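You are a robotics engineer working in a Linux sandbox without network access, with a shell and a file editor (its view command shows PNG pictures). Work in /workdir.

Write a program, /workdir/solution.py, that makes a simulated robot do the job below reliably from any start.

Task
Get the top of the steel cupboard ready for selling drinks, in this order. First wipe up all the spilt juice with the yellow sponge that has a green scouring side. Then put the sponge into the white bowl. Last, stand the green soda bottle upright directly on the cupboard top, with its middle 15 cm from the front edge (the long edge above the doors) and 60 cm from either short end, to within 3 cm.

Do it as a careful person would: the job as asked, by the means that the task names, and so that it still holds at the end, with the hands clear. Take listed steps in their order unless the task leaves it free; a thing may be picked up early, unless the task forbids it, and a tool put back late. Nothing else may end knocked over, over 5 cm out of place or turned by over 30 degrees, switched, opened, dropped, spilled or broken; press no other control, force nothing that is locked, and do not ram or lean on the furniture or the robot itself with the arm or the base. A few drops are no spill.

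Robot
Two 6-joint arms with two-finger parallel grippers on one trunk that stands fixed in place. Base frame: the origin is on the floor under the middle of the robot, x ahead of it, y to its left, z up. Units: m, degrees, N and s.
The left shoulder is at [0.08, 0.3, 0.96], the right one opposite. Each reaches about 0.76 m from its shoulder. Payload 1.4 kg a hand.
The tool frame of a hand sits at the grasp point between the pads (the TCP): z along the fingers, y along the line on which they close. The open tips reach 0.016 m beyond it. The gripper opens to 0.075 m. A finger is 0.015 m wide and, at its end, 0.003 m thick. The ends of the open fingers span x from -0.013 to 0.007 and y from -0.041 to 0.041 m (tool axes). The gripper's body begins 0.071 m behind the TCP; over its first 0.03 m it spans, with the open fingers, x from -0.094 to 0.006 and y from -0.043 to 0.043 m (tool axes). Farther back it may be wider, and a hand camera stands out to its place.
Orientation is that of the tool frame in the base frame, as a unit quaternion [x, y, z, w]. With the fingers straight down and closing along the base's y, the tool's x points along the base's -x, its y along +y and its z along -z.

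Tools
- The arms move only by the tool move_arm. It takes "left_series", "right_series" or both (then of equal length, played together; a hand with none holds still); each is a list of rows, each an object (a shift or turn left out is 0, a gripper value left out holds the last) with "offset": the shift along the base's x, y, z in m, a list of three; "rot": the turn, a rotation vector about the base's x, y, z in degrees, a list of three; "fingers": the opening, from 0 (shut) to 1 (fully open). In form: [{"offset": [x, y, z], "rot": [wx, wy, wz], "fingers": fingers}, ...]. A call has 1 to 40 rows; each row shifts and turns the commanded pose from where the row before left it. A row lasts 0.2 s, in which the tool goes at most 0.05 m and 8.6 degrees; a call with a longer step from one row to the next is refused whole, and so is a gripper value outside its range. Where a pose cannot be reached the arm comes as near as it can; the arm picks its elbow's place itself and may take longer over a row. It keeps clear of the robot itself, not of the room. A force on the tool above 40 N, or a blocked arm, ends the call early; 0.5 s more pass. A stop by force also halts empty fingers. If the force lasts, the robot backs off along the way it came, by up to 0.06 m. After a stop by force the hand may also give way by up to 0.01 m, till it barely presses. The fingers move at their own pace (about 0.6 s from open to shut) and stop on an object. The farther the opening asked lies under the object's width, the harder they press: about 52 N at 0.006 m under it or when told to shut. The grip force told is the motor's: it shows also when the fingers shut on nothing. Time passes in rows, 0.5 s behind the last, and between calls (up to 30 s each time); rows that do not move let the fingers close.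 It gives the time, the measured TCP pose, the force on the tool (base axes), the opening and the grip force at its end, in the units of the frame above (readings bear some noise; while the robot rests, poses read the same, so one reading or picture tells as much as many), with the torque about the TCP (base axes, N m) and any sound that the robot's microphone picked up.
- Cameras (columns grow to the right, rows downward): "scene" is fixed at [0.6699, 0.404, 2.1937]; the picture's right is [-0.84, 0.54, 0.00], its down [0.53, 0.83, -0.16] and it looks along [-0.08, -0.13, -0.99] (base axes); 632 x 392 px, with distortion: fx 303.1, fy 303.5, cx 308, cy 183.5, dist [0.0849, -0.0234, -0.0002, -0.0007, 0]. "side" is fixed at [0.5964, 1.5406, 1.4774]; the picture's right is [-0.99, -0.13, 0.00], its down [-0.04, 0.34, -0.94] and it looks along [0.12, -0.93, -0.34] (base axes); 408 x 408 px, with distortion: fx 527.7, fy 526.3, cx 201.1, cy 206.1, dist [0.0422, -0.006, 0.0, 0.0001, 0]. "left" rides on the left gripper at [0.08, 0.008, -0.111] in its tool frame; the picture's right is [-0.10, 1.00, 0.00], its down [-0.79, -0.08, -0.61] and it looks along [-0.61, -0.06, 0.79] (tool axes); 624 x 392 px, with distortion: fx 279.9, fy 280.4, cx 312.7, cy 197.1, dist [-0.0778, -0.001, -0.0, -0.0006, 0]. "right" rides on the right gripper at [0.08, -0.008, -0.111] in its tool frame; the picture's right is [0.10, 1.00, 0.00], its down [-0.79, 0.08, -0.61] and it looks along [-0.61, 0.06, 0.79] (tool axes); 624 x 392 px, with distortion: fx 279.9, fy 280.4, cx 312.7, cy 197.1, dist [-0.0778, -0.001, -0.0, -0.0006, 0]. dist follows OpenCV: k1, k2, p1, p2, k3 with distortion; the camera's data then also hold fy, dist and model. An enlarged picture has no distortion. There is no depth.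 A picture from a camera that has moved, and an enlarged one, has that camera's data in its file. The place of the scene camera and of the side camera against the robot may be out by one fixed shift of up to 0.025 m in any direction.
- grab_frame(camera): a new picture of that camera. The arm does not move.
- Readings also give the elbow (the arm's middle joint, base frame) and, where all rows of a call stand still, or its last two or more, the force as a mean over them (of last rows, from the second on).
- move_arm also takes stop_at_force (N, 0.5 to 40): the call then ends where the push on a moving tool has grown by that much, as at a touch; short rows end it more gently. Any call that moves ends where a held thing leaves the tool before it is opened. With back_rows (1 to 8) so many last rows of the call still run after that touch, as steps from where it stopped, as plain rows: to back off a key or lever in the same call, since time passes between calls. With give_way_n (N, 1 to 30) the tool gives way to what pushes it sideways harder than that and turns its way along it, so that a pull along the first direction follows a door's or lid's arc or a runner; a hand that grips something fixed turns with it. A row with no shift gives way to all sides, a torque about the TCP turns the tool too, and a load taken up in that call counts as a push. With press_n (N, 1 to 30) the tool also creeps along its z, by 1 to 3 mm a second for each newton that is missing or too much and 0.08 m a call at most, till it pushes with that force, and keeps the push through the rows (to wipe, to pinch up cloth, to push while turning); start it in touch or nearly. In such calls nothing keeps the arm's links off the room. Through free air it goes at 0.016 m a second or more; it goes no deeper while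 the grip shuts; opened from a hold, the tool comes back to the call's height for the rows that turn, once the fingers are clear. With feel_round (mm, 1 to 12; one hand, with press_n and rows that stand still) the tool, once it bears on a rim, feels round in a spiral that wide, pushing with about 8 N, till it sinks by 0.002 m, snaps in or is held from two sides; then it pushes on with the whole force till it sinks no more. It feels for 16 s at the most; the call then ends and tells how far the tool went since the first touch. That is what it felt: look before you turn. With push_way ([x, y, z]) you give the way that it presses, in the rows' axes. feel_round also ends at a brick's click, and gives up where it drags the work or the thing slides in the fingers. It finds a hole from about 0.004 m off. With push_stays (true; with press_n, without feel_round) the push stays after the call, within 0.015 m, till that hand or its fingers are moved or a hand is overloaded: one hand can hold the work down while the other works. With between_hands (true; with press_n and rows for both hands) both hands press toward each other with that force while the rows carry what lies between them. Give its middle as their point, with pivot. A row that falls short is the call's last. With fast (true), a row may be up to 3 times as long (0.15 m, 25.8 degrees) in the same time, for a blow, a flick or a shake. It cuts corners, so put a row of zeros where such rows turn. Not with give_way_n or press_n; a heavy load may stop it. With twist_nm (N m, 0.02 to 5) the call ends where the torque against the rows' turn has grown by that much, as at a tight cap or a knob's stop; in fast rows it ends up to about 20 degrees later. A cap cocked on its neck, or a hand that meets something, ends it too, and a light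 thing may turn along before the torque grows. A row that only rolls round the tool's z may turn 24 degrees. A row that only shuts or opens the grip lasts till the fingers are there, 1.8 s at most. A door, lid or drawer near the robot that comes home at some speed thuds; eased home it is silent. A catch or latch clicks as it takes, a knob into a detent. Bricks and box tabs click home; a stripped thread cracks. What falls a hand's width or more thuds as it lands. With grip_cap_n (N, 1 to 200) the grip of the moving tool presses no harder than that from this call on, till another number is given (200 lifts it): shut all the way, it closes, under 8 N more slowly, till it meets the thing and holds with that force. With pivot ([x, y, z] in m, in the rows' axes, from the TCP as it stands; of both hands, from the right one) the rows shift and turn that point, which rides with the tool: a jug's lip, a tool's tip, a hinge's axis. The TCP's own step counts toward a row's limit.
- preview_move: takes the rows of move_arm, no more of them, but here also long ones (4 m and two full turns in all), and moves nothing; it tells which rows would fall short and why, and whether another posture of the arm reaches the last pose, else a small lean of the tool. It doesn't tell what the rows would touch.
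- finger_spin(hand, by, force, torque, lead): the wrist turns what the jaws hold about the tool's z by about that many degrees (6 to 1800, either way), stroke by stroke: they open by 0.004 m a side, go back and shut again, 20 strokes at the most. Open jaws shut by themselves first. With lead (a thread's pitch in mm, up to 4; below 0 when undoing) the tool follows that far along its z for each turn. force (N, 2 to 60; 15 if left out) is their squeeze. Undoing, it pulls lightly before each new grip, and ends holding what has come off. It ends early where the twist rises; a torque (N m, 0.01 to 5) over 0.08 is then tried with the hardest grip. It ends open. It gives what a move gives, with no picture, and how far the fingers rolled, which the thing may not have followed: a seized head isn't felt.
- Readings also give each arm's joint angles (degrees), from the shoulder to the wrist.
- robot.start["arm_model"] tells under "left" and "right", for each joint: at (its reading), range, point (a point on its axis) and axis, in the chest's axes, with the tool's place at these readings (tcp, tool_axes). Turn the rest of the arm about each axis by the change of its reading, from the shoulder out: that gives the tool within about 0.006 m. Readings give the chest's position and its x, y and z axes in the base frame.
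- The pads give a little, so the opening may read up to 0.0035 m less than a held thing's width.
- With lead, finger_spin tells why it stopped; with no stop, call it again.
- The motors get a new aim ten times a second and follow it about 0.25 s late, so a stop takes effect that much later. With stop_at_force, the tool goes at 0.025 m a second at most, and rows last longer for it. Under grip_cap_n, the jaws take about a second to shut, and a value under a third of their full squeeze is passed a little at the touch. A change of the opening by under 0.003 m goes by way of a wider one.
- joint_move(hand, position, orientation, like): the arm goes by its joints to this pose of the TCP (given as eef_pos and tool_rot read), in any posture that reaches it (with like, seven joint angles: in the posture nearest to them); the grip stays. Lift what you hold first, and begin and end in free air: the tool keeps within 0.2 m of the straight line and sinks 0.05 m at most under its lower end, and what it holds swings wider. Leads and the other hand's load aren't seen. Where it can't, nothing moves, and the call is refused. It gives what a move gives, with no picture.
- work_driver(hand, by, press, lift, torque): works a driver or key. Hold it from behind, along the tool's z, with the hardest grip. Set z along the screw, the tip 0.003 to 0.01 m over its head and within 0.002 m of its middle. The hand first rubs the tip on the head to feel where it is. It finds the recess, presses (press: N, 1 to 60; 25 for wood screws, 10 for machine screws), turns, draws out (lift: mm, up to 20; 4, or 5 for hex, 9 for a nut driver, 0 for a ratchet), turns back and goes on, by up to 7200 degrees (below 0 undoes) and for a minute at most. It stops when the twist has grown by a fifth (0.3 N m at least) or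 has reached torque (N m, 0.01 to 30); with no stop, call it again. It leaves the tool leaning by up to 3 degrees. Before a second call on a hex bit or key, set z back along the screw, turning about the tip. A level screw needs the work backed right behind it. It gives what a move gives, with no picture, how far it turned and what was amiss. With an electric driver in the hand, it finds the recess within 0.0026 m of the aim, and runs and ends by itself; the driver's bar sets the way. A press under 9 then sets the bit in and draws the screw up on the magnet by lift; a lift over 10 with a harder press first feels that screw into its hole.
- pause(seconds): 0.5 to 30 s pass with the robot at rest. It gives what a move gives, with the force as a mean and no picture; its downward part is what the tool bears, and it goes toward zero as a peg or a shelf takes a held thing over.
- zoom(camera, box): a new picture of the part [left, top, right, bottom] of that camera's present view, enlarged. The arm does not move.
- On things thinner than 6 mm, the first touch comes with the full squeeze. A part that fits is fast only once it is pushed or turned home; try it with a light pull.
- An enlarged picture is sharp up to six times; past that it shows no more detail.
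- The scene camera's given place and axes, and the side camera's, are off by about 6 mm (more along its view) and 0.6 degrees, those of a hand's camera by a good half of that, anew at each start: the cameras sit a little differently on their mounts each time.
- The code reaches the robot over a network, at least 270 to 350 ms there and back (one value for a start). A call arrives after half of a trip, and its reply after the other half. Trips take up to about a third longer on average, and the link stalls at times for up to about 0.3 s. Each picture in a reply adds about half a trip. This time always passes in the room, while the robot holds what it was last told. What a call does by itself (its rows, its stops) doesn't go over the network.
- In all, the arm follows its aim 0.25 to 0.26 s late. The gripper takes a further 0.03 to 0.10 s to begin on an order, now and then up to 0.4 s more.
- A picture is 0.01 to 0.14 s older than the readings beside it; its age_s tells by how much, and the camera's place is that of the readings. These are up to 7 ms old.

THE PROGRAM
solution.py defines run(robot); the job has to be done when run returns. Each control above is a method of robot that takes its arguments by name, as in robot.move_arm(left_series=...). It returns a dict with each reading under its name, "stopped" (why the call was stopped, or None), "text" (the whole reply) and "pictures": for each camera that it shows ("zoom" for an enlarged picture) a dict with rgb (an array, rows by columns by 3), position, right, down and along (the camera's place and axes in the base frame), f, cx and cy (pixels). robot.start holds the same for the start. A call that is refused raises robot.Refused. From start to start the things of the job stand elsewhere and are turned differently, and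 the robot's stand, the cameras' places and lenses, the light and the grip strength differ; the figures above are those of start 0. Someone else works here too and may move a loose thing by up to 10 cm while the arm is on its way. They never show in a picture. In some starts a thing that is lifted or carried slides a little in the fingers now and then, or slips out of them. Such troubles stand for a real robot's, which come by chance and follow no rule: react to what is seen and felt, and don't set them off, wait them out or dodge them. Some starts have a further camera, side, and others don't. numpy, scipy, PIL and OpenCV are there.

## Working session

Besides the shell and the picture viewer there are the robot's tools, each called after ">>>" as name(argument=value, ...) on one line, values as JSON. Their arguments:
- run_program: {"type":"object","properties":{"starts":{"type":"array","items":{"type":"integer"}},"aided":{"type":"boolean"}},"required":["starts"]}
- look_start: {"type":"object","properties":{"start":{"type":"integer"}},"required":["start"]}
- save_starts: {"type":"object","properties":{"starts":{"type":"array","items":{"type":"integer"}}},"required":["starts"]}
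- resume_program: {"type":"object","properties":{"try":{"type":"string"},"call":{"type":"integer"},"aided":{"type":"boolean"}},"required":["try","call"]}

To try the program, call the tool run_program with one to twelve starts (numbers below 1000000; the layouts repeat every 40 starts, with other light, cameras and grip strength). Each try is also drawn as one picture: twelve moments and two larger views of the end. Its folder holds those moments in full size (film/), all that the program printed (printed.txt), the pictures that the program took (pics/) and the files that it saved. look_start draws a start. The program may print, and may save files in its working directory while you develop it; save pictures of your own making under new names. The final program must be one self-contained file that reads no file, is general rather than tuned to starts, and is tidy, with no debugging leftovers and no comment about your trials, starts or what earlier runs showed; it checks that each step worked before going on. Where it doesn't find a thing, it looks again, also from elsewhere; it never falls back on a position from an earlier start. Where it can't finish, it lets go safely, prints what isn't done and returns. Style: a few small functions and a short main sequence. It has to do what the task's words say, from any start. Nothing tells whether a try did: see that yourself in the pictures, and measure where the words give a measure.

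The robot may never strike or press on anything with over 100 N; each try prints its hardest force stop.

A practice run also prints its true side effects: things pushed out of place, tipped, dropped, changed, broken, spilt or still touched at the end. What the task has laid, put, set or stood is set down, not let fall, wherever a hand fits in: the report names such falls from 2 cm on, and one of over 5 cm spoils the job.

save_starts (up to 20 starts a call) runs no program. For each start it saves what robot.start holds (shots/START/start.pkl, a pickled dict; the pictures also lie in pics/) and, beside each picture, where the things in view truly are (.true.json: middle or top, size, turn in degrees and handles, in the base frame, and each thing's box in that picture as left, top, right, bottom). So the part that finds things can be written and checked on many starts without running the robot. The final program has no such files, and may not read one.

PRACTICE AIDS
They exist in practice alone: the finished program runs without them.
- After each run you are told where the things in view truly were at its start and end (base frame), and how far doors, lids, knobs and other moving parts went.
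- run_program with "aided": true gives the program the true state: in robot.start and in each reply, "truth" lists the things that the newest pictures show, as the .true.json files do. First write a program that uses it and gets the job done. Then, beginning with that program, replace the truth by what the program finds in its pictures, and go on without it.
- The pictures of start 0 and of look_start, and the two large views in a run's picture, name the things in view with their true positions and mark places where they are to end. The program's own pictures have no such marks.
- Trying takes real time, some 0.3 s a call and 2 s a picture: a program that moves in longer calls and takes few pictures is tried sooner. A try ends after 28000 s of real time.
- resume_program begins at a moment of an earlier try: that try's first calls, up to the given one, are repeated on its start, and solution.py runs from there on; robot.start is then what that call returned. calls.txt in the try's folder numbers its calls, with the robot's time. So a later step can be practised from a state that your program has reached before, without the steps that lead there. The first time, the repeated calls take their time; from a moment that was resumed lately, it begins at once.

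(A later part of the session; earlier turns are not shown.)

>>> run_program(starts=[3,5,23], aided=true)

```text
start 3: the program ran to its end; ended at 274 s after 130 calls; force stops 0; side effects: none; picture: runs/023_start3/film.png
truly, at the start (base frame, m): sponge middle [0.519, 0.215, 0.916]; cereal bowl middle [0.779, 0.161, 0.934], turned -95.0 degrees; soda bottle middle [0.57, -0.2, 1.02], turned 0.0 degrees; steel cupboard top top [0.742, 0.05, 0.9], turned -90.0 degrees; plastic plate middle [0.57, -0.2, 0.906], turned 0.0 degrees; dish cloth middle [0.651, 0.469, 0.901]; lid middle [0.57, -0.2, 1.132], turned 0.0 degrees; urn tap lever middle [0.703, -0.33, 1.073], turned to 0.0 degrees (shut 0.0, open 60.0); urn heat dial middle [0.75, -0.27, 0.951], turned to 180.0 degrees (shut 180.0, open 0.0); left steel cupboard sliding door middle [0.492, 0.316, 0.528], slid to 0.0 (shut 0.0, open 0.44); right steel cupboard sliding door middle [0.514, -0.216, 0.528], slid to 0.0 (shut 0.0, open 0.44)
truly, at the end (base frame, m): sponge middle [0.774, 0.161, 0.941]; cereal bowl middle [0.776, 0.162, 0.934], turned -89.0 degrees; soda bottle middle [0.57, -0.2, 1.02], turned 0.0 degrees; steel cupboard top top [0.742, 0.05, 0.9], turned -90.0 degrees; lid middle [0.57, -0.2, 1.132], turned 0.0 degrees; plastic plate middle [0.57, -0.2, 0.906], turned 0.0 degrees; dish cloth middle [0.651, 0.469, 0.901]; urn tap lever middle [0.703, -0.33, 1.073], turned to 0.0 degrees (shut 0.0, open 60.0); urn heat dial middle [0.75, -0.27, 0.951], turned to 180.0 degrees (shut 180.0, open 0.0)
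truly, parts that move: urn tap lever turns from 0 (shut) to 60 (open) degrees: 0 at the start, 0 to 0 on the way, 0 at the end; urn heat dial turns from 180 (shut) to 0 (open) degrees: 180 at the start, 180 to 180 on the way, 180 at the end; left steel cupboard sliding door slides from 0 (shut) to 440 (open) mm: 0 at the start, 0 to 0 on the way, 0 at the end; right steel cupboard sliding door slides from 0 (shut) to 440 (open) mm: 0 at the start, 0 to 0 on the way, 0 at the end; lunch box clip turns from 0 (shut) to 95 (open) degrees: 0 at the start, 0 to 0 on the way, 0 at the end; lunch box lid turns from 0 (shut) to 105 (open) degrees: -0 at the start, -0 to -0 on the way, -0 at the end
Trying again: the left arm stopped: stopped in row 1 (left hand): the held thing left the tool; the commanded pose is now the measured one
Trying again: the thing is not where it was
Trying again: the thing is not where it was
Trying again: the thing is not where it was
Trying again: the thing is not where it was
Trying again: the thing is not where it was
Trying again: the thing is not where it was
Not done: standing the bottle at its place (it did not work in several attempts).

start 5: the program ran to its end; ended at 446 s after 214 calls; force stops 0; side effects: sponge was dropped, not set down; sponge was let fall 5 cm into its place; picture: runs/023_start5/film.png
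truly, at the start (base frame, m): sponge middle [0.522, 0.316, 0.916]; cereal bowl middle [0.752, 0.089, 0.934], turned 1.0 degrees; soda bottle middle [0.57, -0.15, 1.02], turned 0.0 degrees; steel cupboard top top [0.742, 0.1, 0.9], turned -90.0 degrees; plastic plate middle [0.57, -0.15, 0.906], turned 0.0 degrees; lid middle [0.57, -0.15, 1.132], turned 0.0 degrees; urn tap lever middle [0.703, -0.28, 1.073], turned to 0.0 degrees (shut 0.0, open 60.0); dish cloth middle [0.651, 0.519, 0.901]; urn heat dial middle [0.75, -0.22, 0.951], turned to 180.0 degrees (shut 180.0, open 0.0); right steel cupboard sliding door middle [0.514, -0.166, 0.528], slid to 0.0 (shut 0.0, open 0.44)
truly, at the end (base frame, m): sponge middle [0.52, 0.304, 0.916]; cereal bowl middle [0.752, 0.089, 0.934], turned 1.0 degrees; soda bottle middle [0.57, -0.15, 1.02], turned 0.0 degrees; steel cupboard top top [0.742, 0.1, 0.9], turned -90.0 degrees; lid middle [0.57, -0.15, 1.132], turned 0.0 degrees; plastic plate middle [0.57, -0.15, 0.906], turned 0.0 degrees; urn tap lever middle [0.703, -0.28, 1.073], turned to 0.0 degrees (shut 0.0, open 60.0); dish cloth middle [0.651, 0.519, 0.901]
truly, parts that move: urn tap lever turns from 0 (shut) to 60 (open) degrees: 0 at the start, 0 to 0 on the way, 0 at the end; urn heat dial turns from 180 (shut) to 0 (open) degrees: 180 at the start, 180 to 180 on the way, 180 at the end; right steel cupboard sliding door slides from 0 (shut) to 440 (open) mm: 0 at the start, 0 to 0 on the way, 0 at the end; lunch box clip turns from 0 (shut) to 95 (open) degrees: 0 at the start, 0 to 0 on the way, 0 at the end; left steel cupboard sliding door slides from 0 (shut) to 440 (open) mm: 0 at the start, 0 to 0 on the way, 0 at the end; lunch box lid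 turns from 0 (shut) to 105 (open) degrees: -0 at the start, -0 to -0 on the way, -0 at the end
Trying again: the fingers are empty
Trying again: the fingers are empty
Trying again: the left arm stopped: stopped in row 2 (left hand): the held thing left the tool; the commanded pose is now the measured one
Trying again: the fingers are empty
Trying again: the left arm stopped: stopped in row 9 (left hand): the held thing left the tool; the commanded pose is now the measured one
Trying again: the fingers are empty
Trying again: the fingers are empty
Trying again: the fingers are empty
Not done: putting the sponge into the bowl; standing the bottle at its place (it did not work in several attempts).

start 23: the program ran to its end; ended at 198 s after 93 calls; force stops 0; side effects: none; picture: runs/023_start23/film.png
truly, at the start (base frame, m): sponge middle [0.551, 0.113, 0.916]; cereal bowl middle [0.758, -0.045, 0.934], turned 79.0 degrees; soda bottle middle [0.57, -0.25, 1.02], turned 0.0 degrees; steel cupboard top top [0.742, 0.0, 0.9], turned -90.0 degrees; plastic plate middle [0.57, -0.25, 0.906], turned 0.0 degrees; dish cloth middle [0.651, 0.419, 0.901]; lid middle [0.57, -0.25, 1.132], turned 0.0 degrees; urn heat dial middle [0.75, -0.32, 0.951], turned to 180.0 degrees (shut 180.0, open 0.0); urn tap lever middle [0.703, -0.38, 1.073], turned to 0.0 degrees (shut 0.0, open 60.0); left steel cupboard sliding door middle [0.492, 0.266, 0.528], slid to 0.0 (shut 0.0, open 0.44); right steel cupboard sliding door middle [0.514, -0.266, 0.528], slid to 0.0 (shut 0.0, open 0.44)
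truly, at the end (base frame, m): sponge middle [0.732, -0.037, 0.952]; cereal bowl middle [0.757, -0.046, 0.934], turned 77.0 degrees; soda bottle middle [0.606, 0.005, 1.016], turned 19.0 degrees; steel cupboard top top [0.742, 0.0, 0.9], turned -90.0 degrees; plastic plate middle [0.57, -0.25, 0.906], turned 0.0 degrees; dish cloth middle [0.651, 0.419, 0.901]; urn tap lever middle [0.703, -0.38, 1.073], turned to 0.0 degrees (shut 0.0, open 60.0); urn heat dial middle [0.75, -0.32, 0.951], turned to 180.0 degrees (shut 180.0, open 0.0)
truly, parts that move: urn heat dial turns from 180 (shut) to 0 (open) degrees: 180 at the start, 180 to 180 on the way, 180 at the end; urn tap lever turns from 0 (shut) to 60 (open) degrees: 0 at the start, 0 to 0 on the way, 0 at the end; left steel cupboard sliding door slides from 0 (shut) to 440 (open) mm: 0 at the start, 0 to 0 on the way, 0 at the end; right steel cupboard sliding door slides from 0 (shut) to 440 (open) mm: 0 at the start, 0 to 0 on the way, 0 at the end; lunch box clip turns from 0 (shut) to 95 (open) degrees: 0 at the start, 0 to 0 on the way, 0 at the end; lunch box lid turns from 0 (shut) to 105 (open) degrees: -0 at the start, -0 to -0 on the way, -0 at the end
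Trying again: the thing is not where it was
Trying again: the thing is not where it was
The job is done.
```

```bash
cd /workdir; cat build.sh; wc -l src/*.py; cat src/a_head.py src/d_arm.py
```

```text
#!/bin/bash
cd /workdir
if [ "$1" = final ]; then cat src/[a-e]_*.py | grep -vE '^\s*(note|mark)\(' > solution.py
else cat src/[a-e]_*.py src/z_dev.py > solution.py; [ -n "$1" ] && echo "$1" >> solution.py; fi
python3 -m py_compile solution.py && wc -l solution.py
   54 src/a_head.py
  220 src/b_vision.py
   79 src/c_fit.py
  206 src/d_arm.py
  420 src/e_job.py
   14 src/x1.py
   45 src/z_dev.py
 1038 total
"""Wipe up the juice, put the sponge into the bowl, stand the bottle at its place.

Places are measured in the overhead picture. A hand camera then tells how the
hand really stands against them, so that the errors of both drop out.
"""
from collections import namedtuple

import cv2
import numpy as np
from scipy import ndimage, optimize, signal
from scipy.spatial.transform import Rotation

TOP = 0.90                          # height of the cupboard top
TOP_LENGTH, TOP_DEPTH = 1.21, 0.60
GOAL_FROM_FRONT = 0.15
SPONGE_LENGTH, SPONGE_WIDTH, SPONGE_HEIGHT = 0.091, 0.061, 0.031
BOWL_RADIUS, BOWL_HEIGHT = 0.075, 0.068
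BOTTLE_HEIGHT, CAP_RADIUS, BOTTLE_WEIGHT = 0.236, 0.016, 5.1
ARM_BASES = {"left": np.array([0.06, 0.3, 0.96]), "right": np.array([0.06, -0.3, 0.96])}
UP = np.array([0.0, 0.0, 1.0])

Top = namedtuple("Top", "front middle")             # x of the front edge, y midway between the ends
Sponge = namedtuple("Sponge", "place heading")
Hold = namedtuple("Hold", "pitch back")             # of the hand, and how far the TCP is behind a thing's middle
Model = namedtuple("Model", "shapes least_green gap lowest")    # convex clouds of points, and how they show


class GiveUp(Exception):
    """A step cannot be finished."""


class Upset(Exception):
    """Something was not as expected; the step starts afresh."""


def unit(heading):
    """Level unit vector for a heading in degrees."""
    return np.array([np.cos(np.radians(heading)), np.sin(np.radians(heading)), 0.0])


def at(place, height):
    """The point at this height over a place on the cupboard top."""
    return np.array([place[0], place[1], TOP + height])


def apart(a, b):
    """Level distance between two places."""
    return float(np.hypot(a[0] - b[0], a[1] - b[1]))


def ring(centre, radius):
    return centre + radius * np.array([unit(a) for a in range(0, 360, 10)])




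# ---------------------------------------------------------------- the arms

UPPER_ARM, FOREARM, WRIST, FOREARM_KINK = 0.264, 0.25224, 0.0738, 13.76
SHOULDER_OUT, WRIST_TO_TCP = 0.02, np.array([0.044, 0.0, 0.1665])
LOWEST_JOINTS, HIGHEST_JOINTS = np.array([-140, -85, 28, -86, -86, -115]), np.array([140, 115, 170, 86, 86, 115])
STIFFNESS = np.array([80, 80, 80, 10, 10, 10])                  # N m per radian
STICTION = np.array([0.25, 0.75, 0.65, 0.6, 0.3, 0.3])          # degrees that each joint trails its aim


def tool(heading, pitch):
    """The axes of a hand that points along a heading, raised by pitch from straight down."""
    return Rotation.from_euler("ZY", [heading, 180 - pitch], degrees=True).as_matrix()


def turn_between(start, end):
    return Rotation.from_matrix(end @ start.T).as_rotvec(degrees=True)


def turned(axes, turn):
    return Rotation.from_rotvec(turn, degrees=True).as_matrix() @ axes


def eased(count):
    """Shares of a way that starts and ends gently."""
    return (1 - np.cos(np.linspace(0, np.pi, count + 1)[1:])) / 2


def joints_for(base, place, axes):
    """The six joint angles for a TCP pose; with a straight elbow where it lies out of reach."""
    x, y, z = place - axes @ WRIST_TO_TCP - base
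    swing = np.arctan2(y, x)
    lean, yaw, roll = (Rotation.from_euler("z", -swing) * Rotation.from_matrix(axes)).as_euler("YXZ")
    lean = (lean + np.pi / 4) % (2 * np.pi) - np.pi / 4
    out, up = np.hypot(x, y) - SHOULDER_OUT - WRIST * np.sin(lean), z - WRIST * np.cos(lean)
    bend = np.arccos(np.clip((out ** 2 + up ** 2 - UPPER_ARM ** 2 - FOREARM ** 2) / (2 * UPPER_ARM * FOREARM), -1, 1))
    shoulder = np.arctan2(out, up) - np.arctan2(FOREARM * np.sin(bend), UPPER_ARM + FOREARM * np.cos(bend))
    elbow = bend + np.radians(FOREARM_KINK)
    return np.degrees([swing, shoulder, elbow, lean - shoulder - elbow, yaw, roll])


def pose_for(base, joints):
    swing, shoulder, elbow, wrist, yaw, roll = np.radians(joints)
    leans = np.array([shoulder, shoulder + elbow - np.radians(FOREARM_KINK), shoulder + elbow + wrist])
    links = np.array([UPPER_ARM, FOREARM, WRIST])
    axes = (Rotation.from_euler("z", swing) * Rotation.from_euler("YXZ", [leans[2], yaw, roll])).as_matrix()
    out = SHOULDER_OUT + links @ np.sin(leans)
    return base + out * unit(joints[0]) + links @ np.cos(leans) * UP + axes @ WRIST_TO_TCP, axes


def sag_per_newton(base, joints):
    """The degrees by which each joint's aim must lead to bear one newton at the TCP."""
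    height = pose_for(base, joints)[0][2]
    levers = np.array([pose_for(base, joints + step)[0][2] - height for step in 0.1 * np.eye(6)]) / np.radians(0.1)
    return np.degrees(levers / STIFFNESS)


class Arm:
    """One arm. Its poses are those of the overhead picture: the readings, shifted and twisted as last seen."""

    def __init__(self, robot, name):
        self.robot, self.name, self.reading = robot, name, robot.start
        self.base = ARM_BASES[name]
        self.side = np.sign(self.base[1])
        self.shift, self.twist = np.zeros(3), np.eye(3)
        self.aim = self.read()
        self.load, self.trim = 0.0, np.zeros(6)
        self.holding = self.aim_unsure = False

    def read(self):
        return (np.array(self.reading[self.name + "_eef_pos"]),
                Rotation.from_quat(self.reading[self.name + "_tool_rot"]).as_matrix())

    def pose(self):
        place, axes = self.read()
        return place + self.shift, axes @ self.twist

    def width(self):
        return self.reading[self.name + "_width"]

    def outward(self, place):
        """The heading from the arm's base to a place."""
        return np.degrees(np.arctan2(place[1] - self.base[1], place[0] - self.base[0]))

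    def joints(self, place, axes):
        return joints_for(self.base, place - self.shift, axes @ self.twist.T)

    def reaches(self, place, axes, margin=0):
        joints = self.joints(place, axes)
        return (joints > LOWEST_JOINTS + margin).all() and (joints < HIGHEST_JOINTS - margin).all()

    def nearest_joints(self, place, axes):
        """The joint angles for a pose, drawn in toward the arm's base as far as is needed."""
        for back in np.arange(0, 0.06, 0.001):
            joints = self.joints(place - back * unit(self.outward(place)), axes)
            if joints[2] >= LOWEST_JOINTS[2]:
                return np.clip(joints, LOWEST_JOINTS, HIGHEST_JOINTS)
        raise Upset("the place is out of reach")

    def send(self, poses, fingers=None, **options):
        rows = []
        for place, axes in poses:
            offset, turn = place - self.aim[0], turn_between(self.aim[1], axes)
            parts = 1 + int(max(np.linalg.norm(offset) / 0.049, np.linalg.norm(turn) / 8.5))
            row = {"offset": (offset / parts).tolist(), "rot": (turn / parts).tolist()}
            rows += parts * [row if fingers is None else {**row, "fingers": fingers}]
            self.aim = place, axes
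        for first in range(0, len(rows), 40):
            self.reading = self.robot.move_arm(**{self.name + "_series": rows[first:first + 40]}, **options)
            if self.reading["stopped"]:
                self.aim, self.load, self.aim_unsure = self.read(), 0.0, True
                raise Upset(f"the {self.name} arm stopped: {self.reading['stopped']}")
        if self.holding and self.width() < 0.015:
            raise Upset("the fingers are empty")

    def follow(self, path, fingers=None):
        """Go through rows of joint angles and load. The aims lead by what friction and the load hold back."""
        now = joints_for(self.base, *self.read())
        lead = joints_for(self.base, *self.aim) - now - self.trim - self.load * sag_per_newton(self.base, now)
        friction = np.clip(lead, -STICTION, STICTION)
        unexplained = lead - friction
        poses = []
        for share, (joints, self.load) in zip(eased(len(path)), path):
            friction, now = np.clip(friction + 4 * (joints - now), -STICTION, STICTION), joints
            lead = friction + self.load * sag_per_newton(self.base, joints) + self.trim + (1 - share) * unexplained
            poses.append(pose_for(self.base, np.clip(joints + lead, LOWEST_JOINTS - 1.5, HIGHEST_JOINTS + 1.5)))
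        self.send(poses, fingers)
        note('  move', self.name, 'rows', len(path), 'load', self.load, 'at', self.pose()[0], 'err', (1000 * (self.read()[0] - pose_for(self.base, now)[0])).round(1), 'dq', (joints_for(self.base, *self.read()) - now).round(1), 'w', self.width())

    def swing(self, place, axes, fingers=None):
        """Go to a pose by the joints, through free air."""
        start, end = joints_for(self.base, *self.read()), self.nearest_joints(place, axes)
        count = 3 + int(max(30 * np.linalg.norm(place - self.pose()[0]), np.linalg.norm(end - start) / 5.5))
        self.follow([(start + share * (end - start), 0.0) for share in eased(count)], fingers)

    def line(self, start, end):
        """The joint angles along the straight line between two poses, and the degrees gone up to each."""
        turn = turn_between(start[1], end[1])
        joints = np.array([self.nearest_joints(start[0] + share * (end[0] - start[0]), turned(start[1], share * turn))
                           for share in np.linspace(0, 1, 16)])
        return joints, np.r_[0, np.cumsum(np.linalg.norm(np.diff(joints, axis=0), axis=1) + 1e-6)]

    def slide_through(self, legs):
        """Go in straight lines, in one call. Each leg is a pose, the load at its end and its number of rows.

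        The joints, not the hand, start and stop gently: a jolt sets the stretched arm swinging.
        """
        path, start, start_load = [], self.pose(), self.load
        for end, load, count in legs:
            joints, gone = self.line(start, end)
            path += [(np.array([np.interp(share * gone[-1], gone, joint) for joint in joints.T]),
                      start_load + share * (load - start_load)) for share in eased(count)]
            start, start_load = end, load
        self.follow(path)

    def slide(self, place, axes=None, speed=0.1, load=0.0):
        """Go to a pose in a straight line. The load is a weight to bear, or below zero a push down."""
        start = self.pose()
        end = place, start[1] if axes is None else axes
        count = max(7.5 * np.linalg.norm(place - start[0]) / speed, self.line(start, end)[1][-1] / 3.5)
        self.slide_through([(end, load, 2 + int(count + 1.2 * abs(load - self.load)))])

    def settle(self, place, axes, within=0.003):
        """Trim the aims till the free hand rests at a pose."""
        goal = self.nearest_joints(place, axes)
        for _ in range(3):
            if np.linalg.norm(pose_for(self.base, goal)[0] - self.read()[0]) < within:
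                return
            self.trim = np.clip(self.trim + 0.5 * (goal - joints_for(self.base, *self.read())), -1.5, 1.5)
            self.slide(place, axes, speed=0.05)

    def grip(self, opening, **options):
        self.send([self.aim] * 2, opening, **options)

    def wait(self, seconds):
        self.send([self.aim] * int(seconds / 0.2))

    def picture(self):
        """The hand camera's picture, with the place and axes that the camera has as last seen."""
        pic = self.robot.grab_frame(camera=self.name)["pictures"][self.name]
        (read_place, read_axes), (place, axes) = self.read(), self.pose()
        turn = axes @ read_axes.T
        return {**pic, "position": place + turn @ (pic["position"] - read_place),
                **{axis: turn @ pic[axis] for axis in ("right", "down", "along")}}

    def align(self, model, leeway):
        """Learn from the hand's picture how the hand really stands to a thing; returns by how much that changed."""
        place, axes = self.pose()
        fit = fit_hand(self.picture(), place, model, leeway)
        if fit is None or np.linalg.norm(fit[0][:2]) > 0.015 + 2 * leeway:
            raise Upset("the thing is not where it was")
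        self.shift, self.twist = self.shift + fit[0], self.twist @ axes.T @ fit[1] @ axes
        note('  aligned', (1000 * self.shift).round(1), turn_between(np.eye(3), self.twist).round(1))
        return np.linalg.norm(fit[0])

    def rest(self):
        """Draw back in front of the cupboard, out of the overhead camera's way."""
        place, axes = np.array([0.33, 0.35 * self.side, 1.03]), tool(0, 30)
        self.twist, self.trim = np.eye(3), np.zeros(6)
        self.swing(place + self.shift, axes)
        if self.aim_unsure:
            self.reading = self.robot.joint_move(hand=self.name, position=place.tolist(),
                                                 orientation=Rotation.from_matrix(axes).as_quat().tolist(),
                                                 like=self.reading[self.name + "_joint angles"])
            self.aim, self.aim_unsure = (place, axes), False
```

```bash
cd /workdir; cat src/e_job.py; cat src/z_dev.py
```

```text
# ---------------------------------------------------------------- looking round

class Workplace:
    """The arms, the cameras and the cupboard top."""

    def __init__(self, robot):
        self.robot = robot
        self.arms = self.left, self.right = Arm(robot, "left"), Arm(robot, "right")
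        self.top = None

    def overhead(self):
        return self.robot.grab_frame(camera="scene")["pictures"]["scene"]

    def close_up(self, place, radius):
        pic = self.robot.start["pictures"]["scene"]
        pixels = np.clip(project(pic, ring(at(place, 0.03), radius)), 0, pic["rgb"].shape[1::-1])
        box = [int(v) for v in (*pixels.min(0), *pixels.max(0))]
        return self.robot.zoom(camera="scene", box=box)["pictures"]["zoom"]

    def views(self):
        """Pictures of the top, each from somewhere else."""
        yield self.overhead()
        yield self.overhead()
        for arm in self.arms:
            if not arm.holding:
                for heading in (0, -30 * arm.side):
                    arm.swing(np.array([0.36, 0.25 * arm.side, 1.13]) + arm.shift, tool(heading, 28))
                    pic = arm.picture()
                    arm.rest()
                    yield pic
        if "side" in self.robot.start["pictures"]:
            yield self.robot.grab_frame(camera="side")["pictures"]["side"]

    def find(self, name, finder):
        for pic in self.views():
            found = finder(pic, self.top) if self.top else finder(pic)
            if found is not None:
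                note('found', name, found if name != 'juice' else (found.mean(0), len(found)))
                return found
        raise GiveUp(f"I cannot find the {name}")


def attempts(step, work, count=6):
    """Run a step till it tells that it is done; after an upset, let go, draw back and begin it again."""
    for _ in range(count):
        try:
            if step():
                return
        except Upset as upset:
            print("Trying again:", upset)
            withdraw(work)
    raise GiveUp("it did not work in several attempts")


def withdraw(work):
    """Set down what the hands hold, let go and draw back."""
    for arm in work.arms:
        place, axes = arm.pose()
        if place[0] > 0.37:
            down, arm.holding = 0.025 * (arm.holding and arm.width() > 0.015), False
            arm.slide(place - down * UP, speed=0.04)
            arm.grip(1)
            arm.slide(place - 0.08 * unit(arm.outward(place)) + 0.04 * UP)
            arm.rest()


# ---------------------------------------------------------------- the sponge

STEEP, FLAT = Hold(51, 0.022), Hold(84, 0.034)      # the holds for wiping, and for reaching into the bowl
GRIP_HEIGHT, CARRY_HEIGHT, BOWL_PITCH = 0.025, 0.025, 72


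def sponge_pose(place, heading, up=0.0, hold=STEEP):
    """The hand's pose at the rear of a sponge whose underside is so far up over a place."""
    return at(place, GRIP_HEIGHT + up) - hold.back * unit(heading), tool(heading, hold.pitch)


def before_sponge(place, heading, up):
    """The hand's pose on the slanting way down to a sponge."""
    return sponge_pose(at(place, 0) - 0.4 * up * unit(heading), heading, up)


def lengthwise(arm, sponge):
    """The heading along the sponge that points away from the arm."""
    outward = arm.outward(sponge.place)
    return outward + (sponge.heading - outward + 90) % 180 - 90


def can_take(arm, place, heading):
    return all(arm.reaches(*before_sponge(place, heading, up)) for up in (0, 0.04))


def free_place(work, pic, wish, farthest):
    """The spot of bare steel with room for the sponge that lies nearest to the wish."""
    plan = plan_of_top(pic, 0, work.top)
    taken = (plan.red + plan.blue > 0.2) | (plan.blue > 0.3) | ~plan.on(work.top, 0.005)
    bowl = find_bowl(pic, work.top)
    if bowl is not None:
        taken |= plan.within(bowl, BOWL_RADIUS + 0.01)
    room = ndimage.distance_transform_edt(~ndimage.binary_opening(taken, iterations=2)) * plan.step
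    beyond = np.maximum(np.hypot(plan.x - work.left.base[0], plan.y - work.left.base[1]) - farthest, 0)
    return plan.peak(4 * np.minimum(room, 0.065) - 4 * beyond - np.hypot(plan.x - wish[0], plan.y - wish[1]))[0]


def turn_sponge(arm, sponge, goal):
    """With the fingertips on its back, draw the sponge to the goal and turn it to point at the arm."""
    def tips(place, heading, up=0.0):
        return at(place, SPONGE_HEIGHT + 0.009 + up) - 0.013 * unit(heading), tool(heading, pitch)

    pitch = np.interp(apart(sponge.place - arm.shift[:2], arm.base), [0.6, 0.67], [46, 56])
    outward = arm.outward(sponge.place)
    off = lengthwise(arm, sponge) - arm.outward(goal)
    turn = -np.sign(off) * np.clip(abs(off) - 10, 0, 65)
    headings = [outward - share * turn for share in (0.5, 0.4, 0.3, 0.2, 0.1)]
    heading = next((h for h in headings if arm.reaches(*tips(sponge.place, h, 0.03), 4)), outward)
    while abs(turn) > 5 and not arm.reaches(*tips(goal, heading + turn), 2):
        turn *= 0.9
    note('turn', turn, 'from', heading, 'to', goal)
    arm.swing(*tips(sponge.place, heading, 0.03), fingers=0.5)
    arm.align(sponge_model(sponge), 0.006)
    arm.slide(*tips(sponge.place, heading, 0.01))
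    arm.slide(*tips(sponge.place, heading), load=-3.0)
    arm.slide(*tips(goal, heading + turn), speed=0.05, load=-3.0)
    arm.slide(*tips(goal, heading + turn, 0.05))
    arm.grip(1)


def take_sponge(work):
    """Take the sponge by its long sides. One that lies awkwardly is only turned; returns whether it is held."""
    arm = work.left
    sponge = work.find("sponge", find_sponge)
    heading = lengthwise(arm, sponge)
    if not can_take(arm, sponge.place, heading):
        goal = free_place(work, work.overhead(), sponge.place, 0.55)
        arm.swing(*before_sponge(sponge.place, arm.outward(sponge.place), 0.07), fingers=1)
        arm.align(sponge_model(sponge), 0.015)
        turn_sponge(arm, sponge, goal)
        arm.rest()
        return False
    arm.swing(*before_sponge(sponge.place, heading, 0.07), fingers=1)
    arm.align(sponge_model(sponge), 0.015)
    if not can_take(arm, sponge.place, heading):
        arm.rest()
        return False
    for _ in range(3):
        arm.slide(*before_sponge(sponge.place, heading, 0.04))
        arm.settle(*before_sponge(sponge.place, heading, 0.04))
        if arm.align(sponge_model(sponge), 0.006) < 0.005:
            break
    arm.slide(*sponge_pose(sponge.place, heading), speed=0.05)
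    arm.settle(*sponge_pose(sponge.place, heading), within=0.004)
    mark('before grip')
    arm.grip(0, grip_cap_n=10)
    arm.holding = True
    arm.slide(arm.pose()[0] + 0.035 * UP, speed=0.06)
    mark('lifted')
    return True


def carry(arm, place, bowl):
    """Bring the held sponge low over a place, passing in front of the bowl."""
    start = arm.pose()[0]
    start = start + STEEP.back * unit(arm.outward(start))
    stops = [place]
    if min(apart(point, bowl) for point in np.linspace(start[:2], place[:2], 12)) < BOWL_RADIUS + 0.06:
        radius = apart(bowl, arm.base) - BOWL_RADIUS - 0.065
        stops = [arm.base + min(radius, apart(end, arm.base)) * unit(arm.outward(end)) for end in (start, place)] + stops
    arm.slide(at(arm.pose()[0], GRIP_HEIGHT + CARRY_HEIGHT))
    for stop in stops:
        arm.slide(*sponge_pose(stop, arm.outward(stop), CARRY_HEIGHT), speed=0.15)


def sponge_offset(arm, pic, hold):
    """How far the far end of the held sponge is seen from where it should be; zero if it is hidden."""
    place, axes = arm.pose()
    along = axes @ tool(0, hold.pitch)[0]
    end = place + (hold.back + SPONGE_LENGTH / 2) * along + (SPONGE_HEIGHT - GRIP_HEIGHT) * UP
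    plan = Plan(pic, end[2] - TOP, end, 0.1, 0.001)
    parts = blobs((greenness(plan.red, plan.blue) > 0.2) & plan.seen & plan.within(end, 0.07), 500)
    if not parts:
        return np.zeros(3)
    heading = np.degrees(np.arctan2(along[1], along[0]))
    ways = np.array([unit(heading), unit(heading + 90)])
    ahead, aside = ways[:, :2] @ (plan.points(max(parts, key=np.sum)) - end[:2]).T
    tip = np.percentile(ahead, 98)
    right, left = np.percentile(aside[ahead > tip - 0.02], [2, 98])
    note('track', round(1000 * tip), round(500 * (left + right)), 'width', round(1000 * (left - right)))
    return [tip, (left + right) / 2] @ ways if left - right > SPONGE_WIDTH - 0.015 else np.zeros(3)


def track_sponge(work, hold):
    """Correct the left hand's place by the sponge that it holds, once that is seen to stay put."""
    for _ in range(3):
        pic = work.overhead()
        offset = sponge_offset(work.left, pic, hold)
        work.left.shift = work.left.shift + offset
        if np.linalg.norm(offset) < 0.008:
            break
        work.left.wait(1.0)
    return pic


def wipe(work, juice, bowl):
    """Draw the sponge sideways over the juice, row by row."""
    arm = work.left
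    middle = juice.mean(0)
    heading = arm.outward(middle)
    ways = np.array([unit(heading)[:2], unit(heading + 90)[:2]])
    ahead, aside = ((juice - middle) @ ways.T).T
    spare = SPONGE_LENGTH / 2 - 0.02
    rows = sorted([ahead.min() + spare, ahead.max() - spare])
    sides = [aside.max() + 0.015, aside.min() - 0.015]

    def spot(row, side):
        place = middle + np.array([row, side]) @ ways
        while apart(place + (SPONGE_LENGTH / 2) * ways[0], bowl) < BOWL_RADIUS + 0.005:
            place = place - 0.003 * ways[0]
        return place

    start = spot(rows[0], sides[0] + 0.03)
    carry(arm, start, bowl)
    track_sponge(work, STEEP)
    arm.slide(*sponge_pose(start, heading, 0.003))
    arm.slide(*sponge_pose(start, heading, 0), load=-2.0)
    mark('pressing')
    for row, side in ((0, 1), (1, 1), (1, 0), (0, 0)):
        arm.slide(*sponge_pose(spot(rows[row], sides[side]), heading, 0), speed=0.07, load=-2.0)
        mark('stroke')


def parking_place(work):
    """A free spot for the sponge at the front edge, left of the middle."""
    return free_place(work, work.overhead(), (work.top.front + 0.07, work.top.middle + 0.19), 0.6)


def wipe_up(work):
    """Wipe till no juice is to be seen."""
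    juice = work.find("juice", find_juice)
    middle = juice.mean(0)

    def step():
        nonlocal juice
        if not work.left.holding and not take_sponge(work):
            return False
        bowl = work.find("bowl", find_bowl)
        wipe(work, juice, bowl)
        carry(work.left, parking_place(work), bowl)
        plan = Plan(work.close_up(middle, 0.15), 0, middle, 0.13, 0.001)
        left_over = ndimage.binary_opening(juice_mask(plan, work.top) & plan.within(middle, 0.1), iterations=2)
        note('left over', left_over.sum())
        if left_over.sum() > 15:
            juice = plan.points(left_over)
        return left_over.sum() <= 15

    attempts(step, work, 10)


def flatten_grip(arm, place):
    """Lay the sponge down and take it again with a flat hand, which reaches farther into the bowl.

    This is done at the front edge, where the hand's camera can hang below the top.
    """
    heading = arm.outward(place)
    arm.slide(*sponge_pose(place, heading, 0), speed=0.05, load=-1.0)
    arm.holding = False
    arm.grip(1)
    mark('laid')
    arm.slide(*sponge_pose(place, heading, hold=FLAT))
    arm.settle(*sponge_pose(place, heading, hold=FLAT))
    mark('flat')
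    arm.grip(0, grip_cap_n=10)
    arm.holding = True
    arm.slide(arm.pose()[0] + 0.03 * UP, speed=0.06)
    mark('lifted')


def lay_in_bowl(work, bowl):
    arm = work.left

    def over(height, back=0.0):
        heading = arm.outward(bowl)
        return at(bowl, BOWL_HEIGHT - 0.002 + height) - (FLAT.back + back) * unit(heading), tool(heading, BOWL_PITCH)

    arm.slide(at(arm.pose()[0], BOWL_HEIGHT + 0.06))
    for back in (0.1, 0.0, 0.0):
        arm.slide(*over(0.06, back), speed=0.15)
        seen = find_bowl(track_sponge(work, FLAT), work.top, near=bowl)
        note('bowl', seen)
        if seen is not None and apart(seen, bowl) > 0.013:
            bowl = seen
        elif not back:
            break
    arm.slide(*over(0), speed=0.03)
    mark('in bowl')
    arm.holding = False
    for opening in (0.7, 0.85, 1.0):
        arm.grip(opening)
    mark('released')
    arm.slide(*over(0.06, 0.03))
    arm.rest()


def stow_sponge(work):
    """Lay the sponge into the bowl, till it is seen there."""
    def step():
        if not work.left.holding:
            if sponge_in_bowl(work):
                return True
            if not take_sponge(work):
                return False
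        bowl, place = work.find("bowl", find_bowl), parking_place(work)
        if apart(place, work.left.pose()[0]) > STEEP.back + 0.02:
            carry(work.left, place, bowl)
        flatten_grip(work.left, place)
        lay_in_bowl(work, bowl)
        return False

    attempts(step, work, 8)


def sponge_in_bowl(work):
    bowl = work.find("bowl", find_bowl)
    plan = Plan(work.close_up(bowl, 0.15), 0.05, bowl, 0.13)
    sponge = sponge_colours(plan) & plan.seen
    inside = (sponge & plan.within(bowl, BOWL_RADIUS)).sum() * plan.step ** 2
    outside = (sponge & plan.within(bowl, BOWL_RADIUS + 0.03)).sum() * plan.step ** 2 - inside
    note('in bowl', inside, outside)
    return inside > 0.4 * SPONGE_LENGTH * SPONGE_WIDTH and outside < 0.15 * inside


# ---------------------------------------------------------------- the bottle

WAIST_HEIGHT, WAIST = 0.085, Hold(76, -0.008)


def bottle_pose(arm, place, back=0.0, up=0.0):
    heading = arm.outward(place)
    return at(place, WAIST_HEIGHT + up) - (WAIST.back + back) * unit(heading), tool(heading, WAIST.pitch)


def take_bottle(arm, place):
    arm.swing(*bottle_pose(arm, place, 0.12, 0.015), fingers=1)
    arm.align(bottle_model(place), 0.012)
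    for _ in range(3):
        arm.slide(*bottle_pose(arm, place, 0.07))
        arm.settle(*bottle_pose(arm, place, 0.07))
        if arm.align(bottle_model(place), 0.005) < 0.006:
            break
    arm.slide(*bottle_pose(arm, place, 0.05), speed=0.05)
    arm.settle(*bottle_pose(arm, place, 0.05), within=0.002)
    arm.slide(*bottle_pose(arm, place), speed=0.05)
    mark('before grip')
    arm.grip(0, grip_cap_n=40)
    mark('gripped')
    arm.holding = True


def move_bottle(arm, place, goal):
    """Take the weight, carry the bottle low, set it down and let go.

    Each call ends going down: going up, the loaded arm trails its aim so far that it counts as blocked.
    """
    def bear(*legs):
        arm.slide_through([(bottle_pose(arm, spot, up=up), BOTTLE_WEIGHT, count) for spot, up, count in legs])
        mark('borne')
        if abs(arm.width() - width) > 0.004:
            raise Upset("the bottle slid in the fingers")

    width = arm.width()
    bear((place, 0, 8), (place, 0.03, 5), (place, 0.02, 3))
    bear((goal, 0.02, 4 + min(26, int(80 * apart(place, goal)))), (goal, 0.008, 4))
    arm.slide_through([(bottle_pose(arm, goal, up=-0.004), BOTTLE_WEIGHT, 4), (bottle_pose(arm, goal, up=-0.004), 0.0, 8)])
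    mark('unloaded')
    arm.holding = False
    arm.grip(0.85)
    arm.grip(1)
    mark('open')
    arm.slide(arm.pose()[0] - 0.1 * unit(arm.outward(goal)), speed=0.06)
    mark('back')
    arm.rest()


def stand_bottle(work):
    """Stand the bottle at its place; correct it till it is seen there."""
    goal = np.array([work.top.front + GOAL_FROM_FRONT, work.top.middle])
    work.right.shift = work.left.shift * [1, 1, 0]

    def step():
        place = work.find("bottle", find_bottle)
        note('bottle off', (1000 * (place - goal)).round(1))
        if apart(place, goal) < 0.012:
            return True
        arm = min(work.arms, key=lambda arm: max(apart(place, arm.base), apart(goal, arm.base)))
        take_bottle(arm, place)
        move_bottle(arm, place, goal)
        return False

    attempts(step, work)


# ---------------------------------------------------------------- the job

def run(robot):
    work = Workplace(robot)
    steps = [(wipe_up, "wiping up the juice"), (stow_sponge, "putting the sponge into the bowl"),
             (stand_bottle, "standing the bottle at its place")]
    try:
        for arm in work.arms:
            arm.slide(arm.pose()[0] + [-0.02, 0, 0.08], speed=0.2)
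            arm.rest()
        work.top = work.find("cupboard top", find_top)
        while steps:
            steps[0][0](work)
            steps.pop(0)
        print("The job is done.")
    except (GiveUp, Upset, robot.Refused) as trouble:
        print(f"Not done: {'; '.join(words for _, words in steps)} ({trouble}).")
        withdraw(work)


# ---- development wrapper
import sys, pickle, traceback
np.set_printoptions(precision=4, suppress=True, linewidth=220)
_real_run, _LOG, _ST = run, [], {}
def note(*a): print(*a)
def _truth(names=('sponge', 'soda bottle', 'cereal bowl')):
    T = {t['name']: t for t in _ST['r'].get('truth', [])}; o = []
    for n in names:
        if n in T:
            t = T[n]; o.append(f"{n[:6]} {t['centre']}" + (f" tilt {t['tilt']}" if t.get('tilt') else '') + (f" foot {t['foot_top_z'][0]}" if n == 'soda bottle' else ''))
            if n == 'sponge' and 'corners' in t:
                c = np.array(t['corners']); e = max([c[1]-c[0]+c[2]-c[3], c[2]-c[1]+c[3]-c[0]], key=lambda v: np.linalg.norm(v[:2]))
                o[-1] += f" yaw {np.degrees(np.arctan2(e[1], e[0])) % 180:.0f}"
    return ' | '.join(o)
def mark(tag):
    print('MARK', tag, 't', _ST['r'].get('t'), 'call', _ST['n'], _truth())
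    if tag in SNAP and 'side' in _ST['robot'].start['pictures']:
        p = _ST['robot'].start['pictures']['side']; c = np.array(_ST['r'][_ST['hand'] + '_eef_pos'])
        uv = np.clip(project(p, c + 0.14 * np.r_[np.eye(3), -np.eye(3)]), 0, p['rgb'].shape[1::-1])
        try: _ST['robot'].zoom(camera='side', box=[int(v) for v in (*uv.min(0), *uv.max(0))])
        except Exception as e: print('snap failed', e)
class _Rec:
    def __init__(s, robot): s._r = robot; s.start = robot.start; s.Refused = robot.Refused
    def __getattr__(s, name):
        def call(**kw):
            r = getattr(s._r, name)(**kw); _ST['n'] += 1
            if 't' in r: _ST['r'] = r
            if name == 'move_arm': _ST['hand'] = 'left' if 'left_series' in kw else 'right'
            if name in ('grab_frame', 'zoom'): _LOG.append(('pic', r, kw, _ST['r'], kw['camera']))
            else: _LOG.append((name, r, kw))
            if r.get('stopped') or any('reach' in k or 'sound' in k or 'hear' in k for k in r):
                print('!!', {k: v for k, v in r.items() if not k.startswith(('left_', 'right_', 'chest', 'truth', 'text', 'pictures'))}, _truth())
            return r
        return call
def run(robot):
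    sys.stdout = open('out.txt', 'w'); rec = _Rec(robot); _ST.update(r=robot.start, n=0, robot=rec); _LOG.append(('start', robot.start, None))
    try: mark('start'); _real_run(rec); mark('end')
    except Exception: traceback.print_exc(file=sys.stdout)
    finally:
        pickle.dump(_LOG, open('log.pkl', 'wb')); sys.stdout.flush(); sys.stdout = sys.__stdout__
        for l in open('out.txt'):
            if l.startswith(('Trying', 'Not done', 'The job', 'Traceback')): print(l.rstrip()[:150])
SNAP = ()
```

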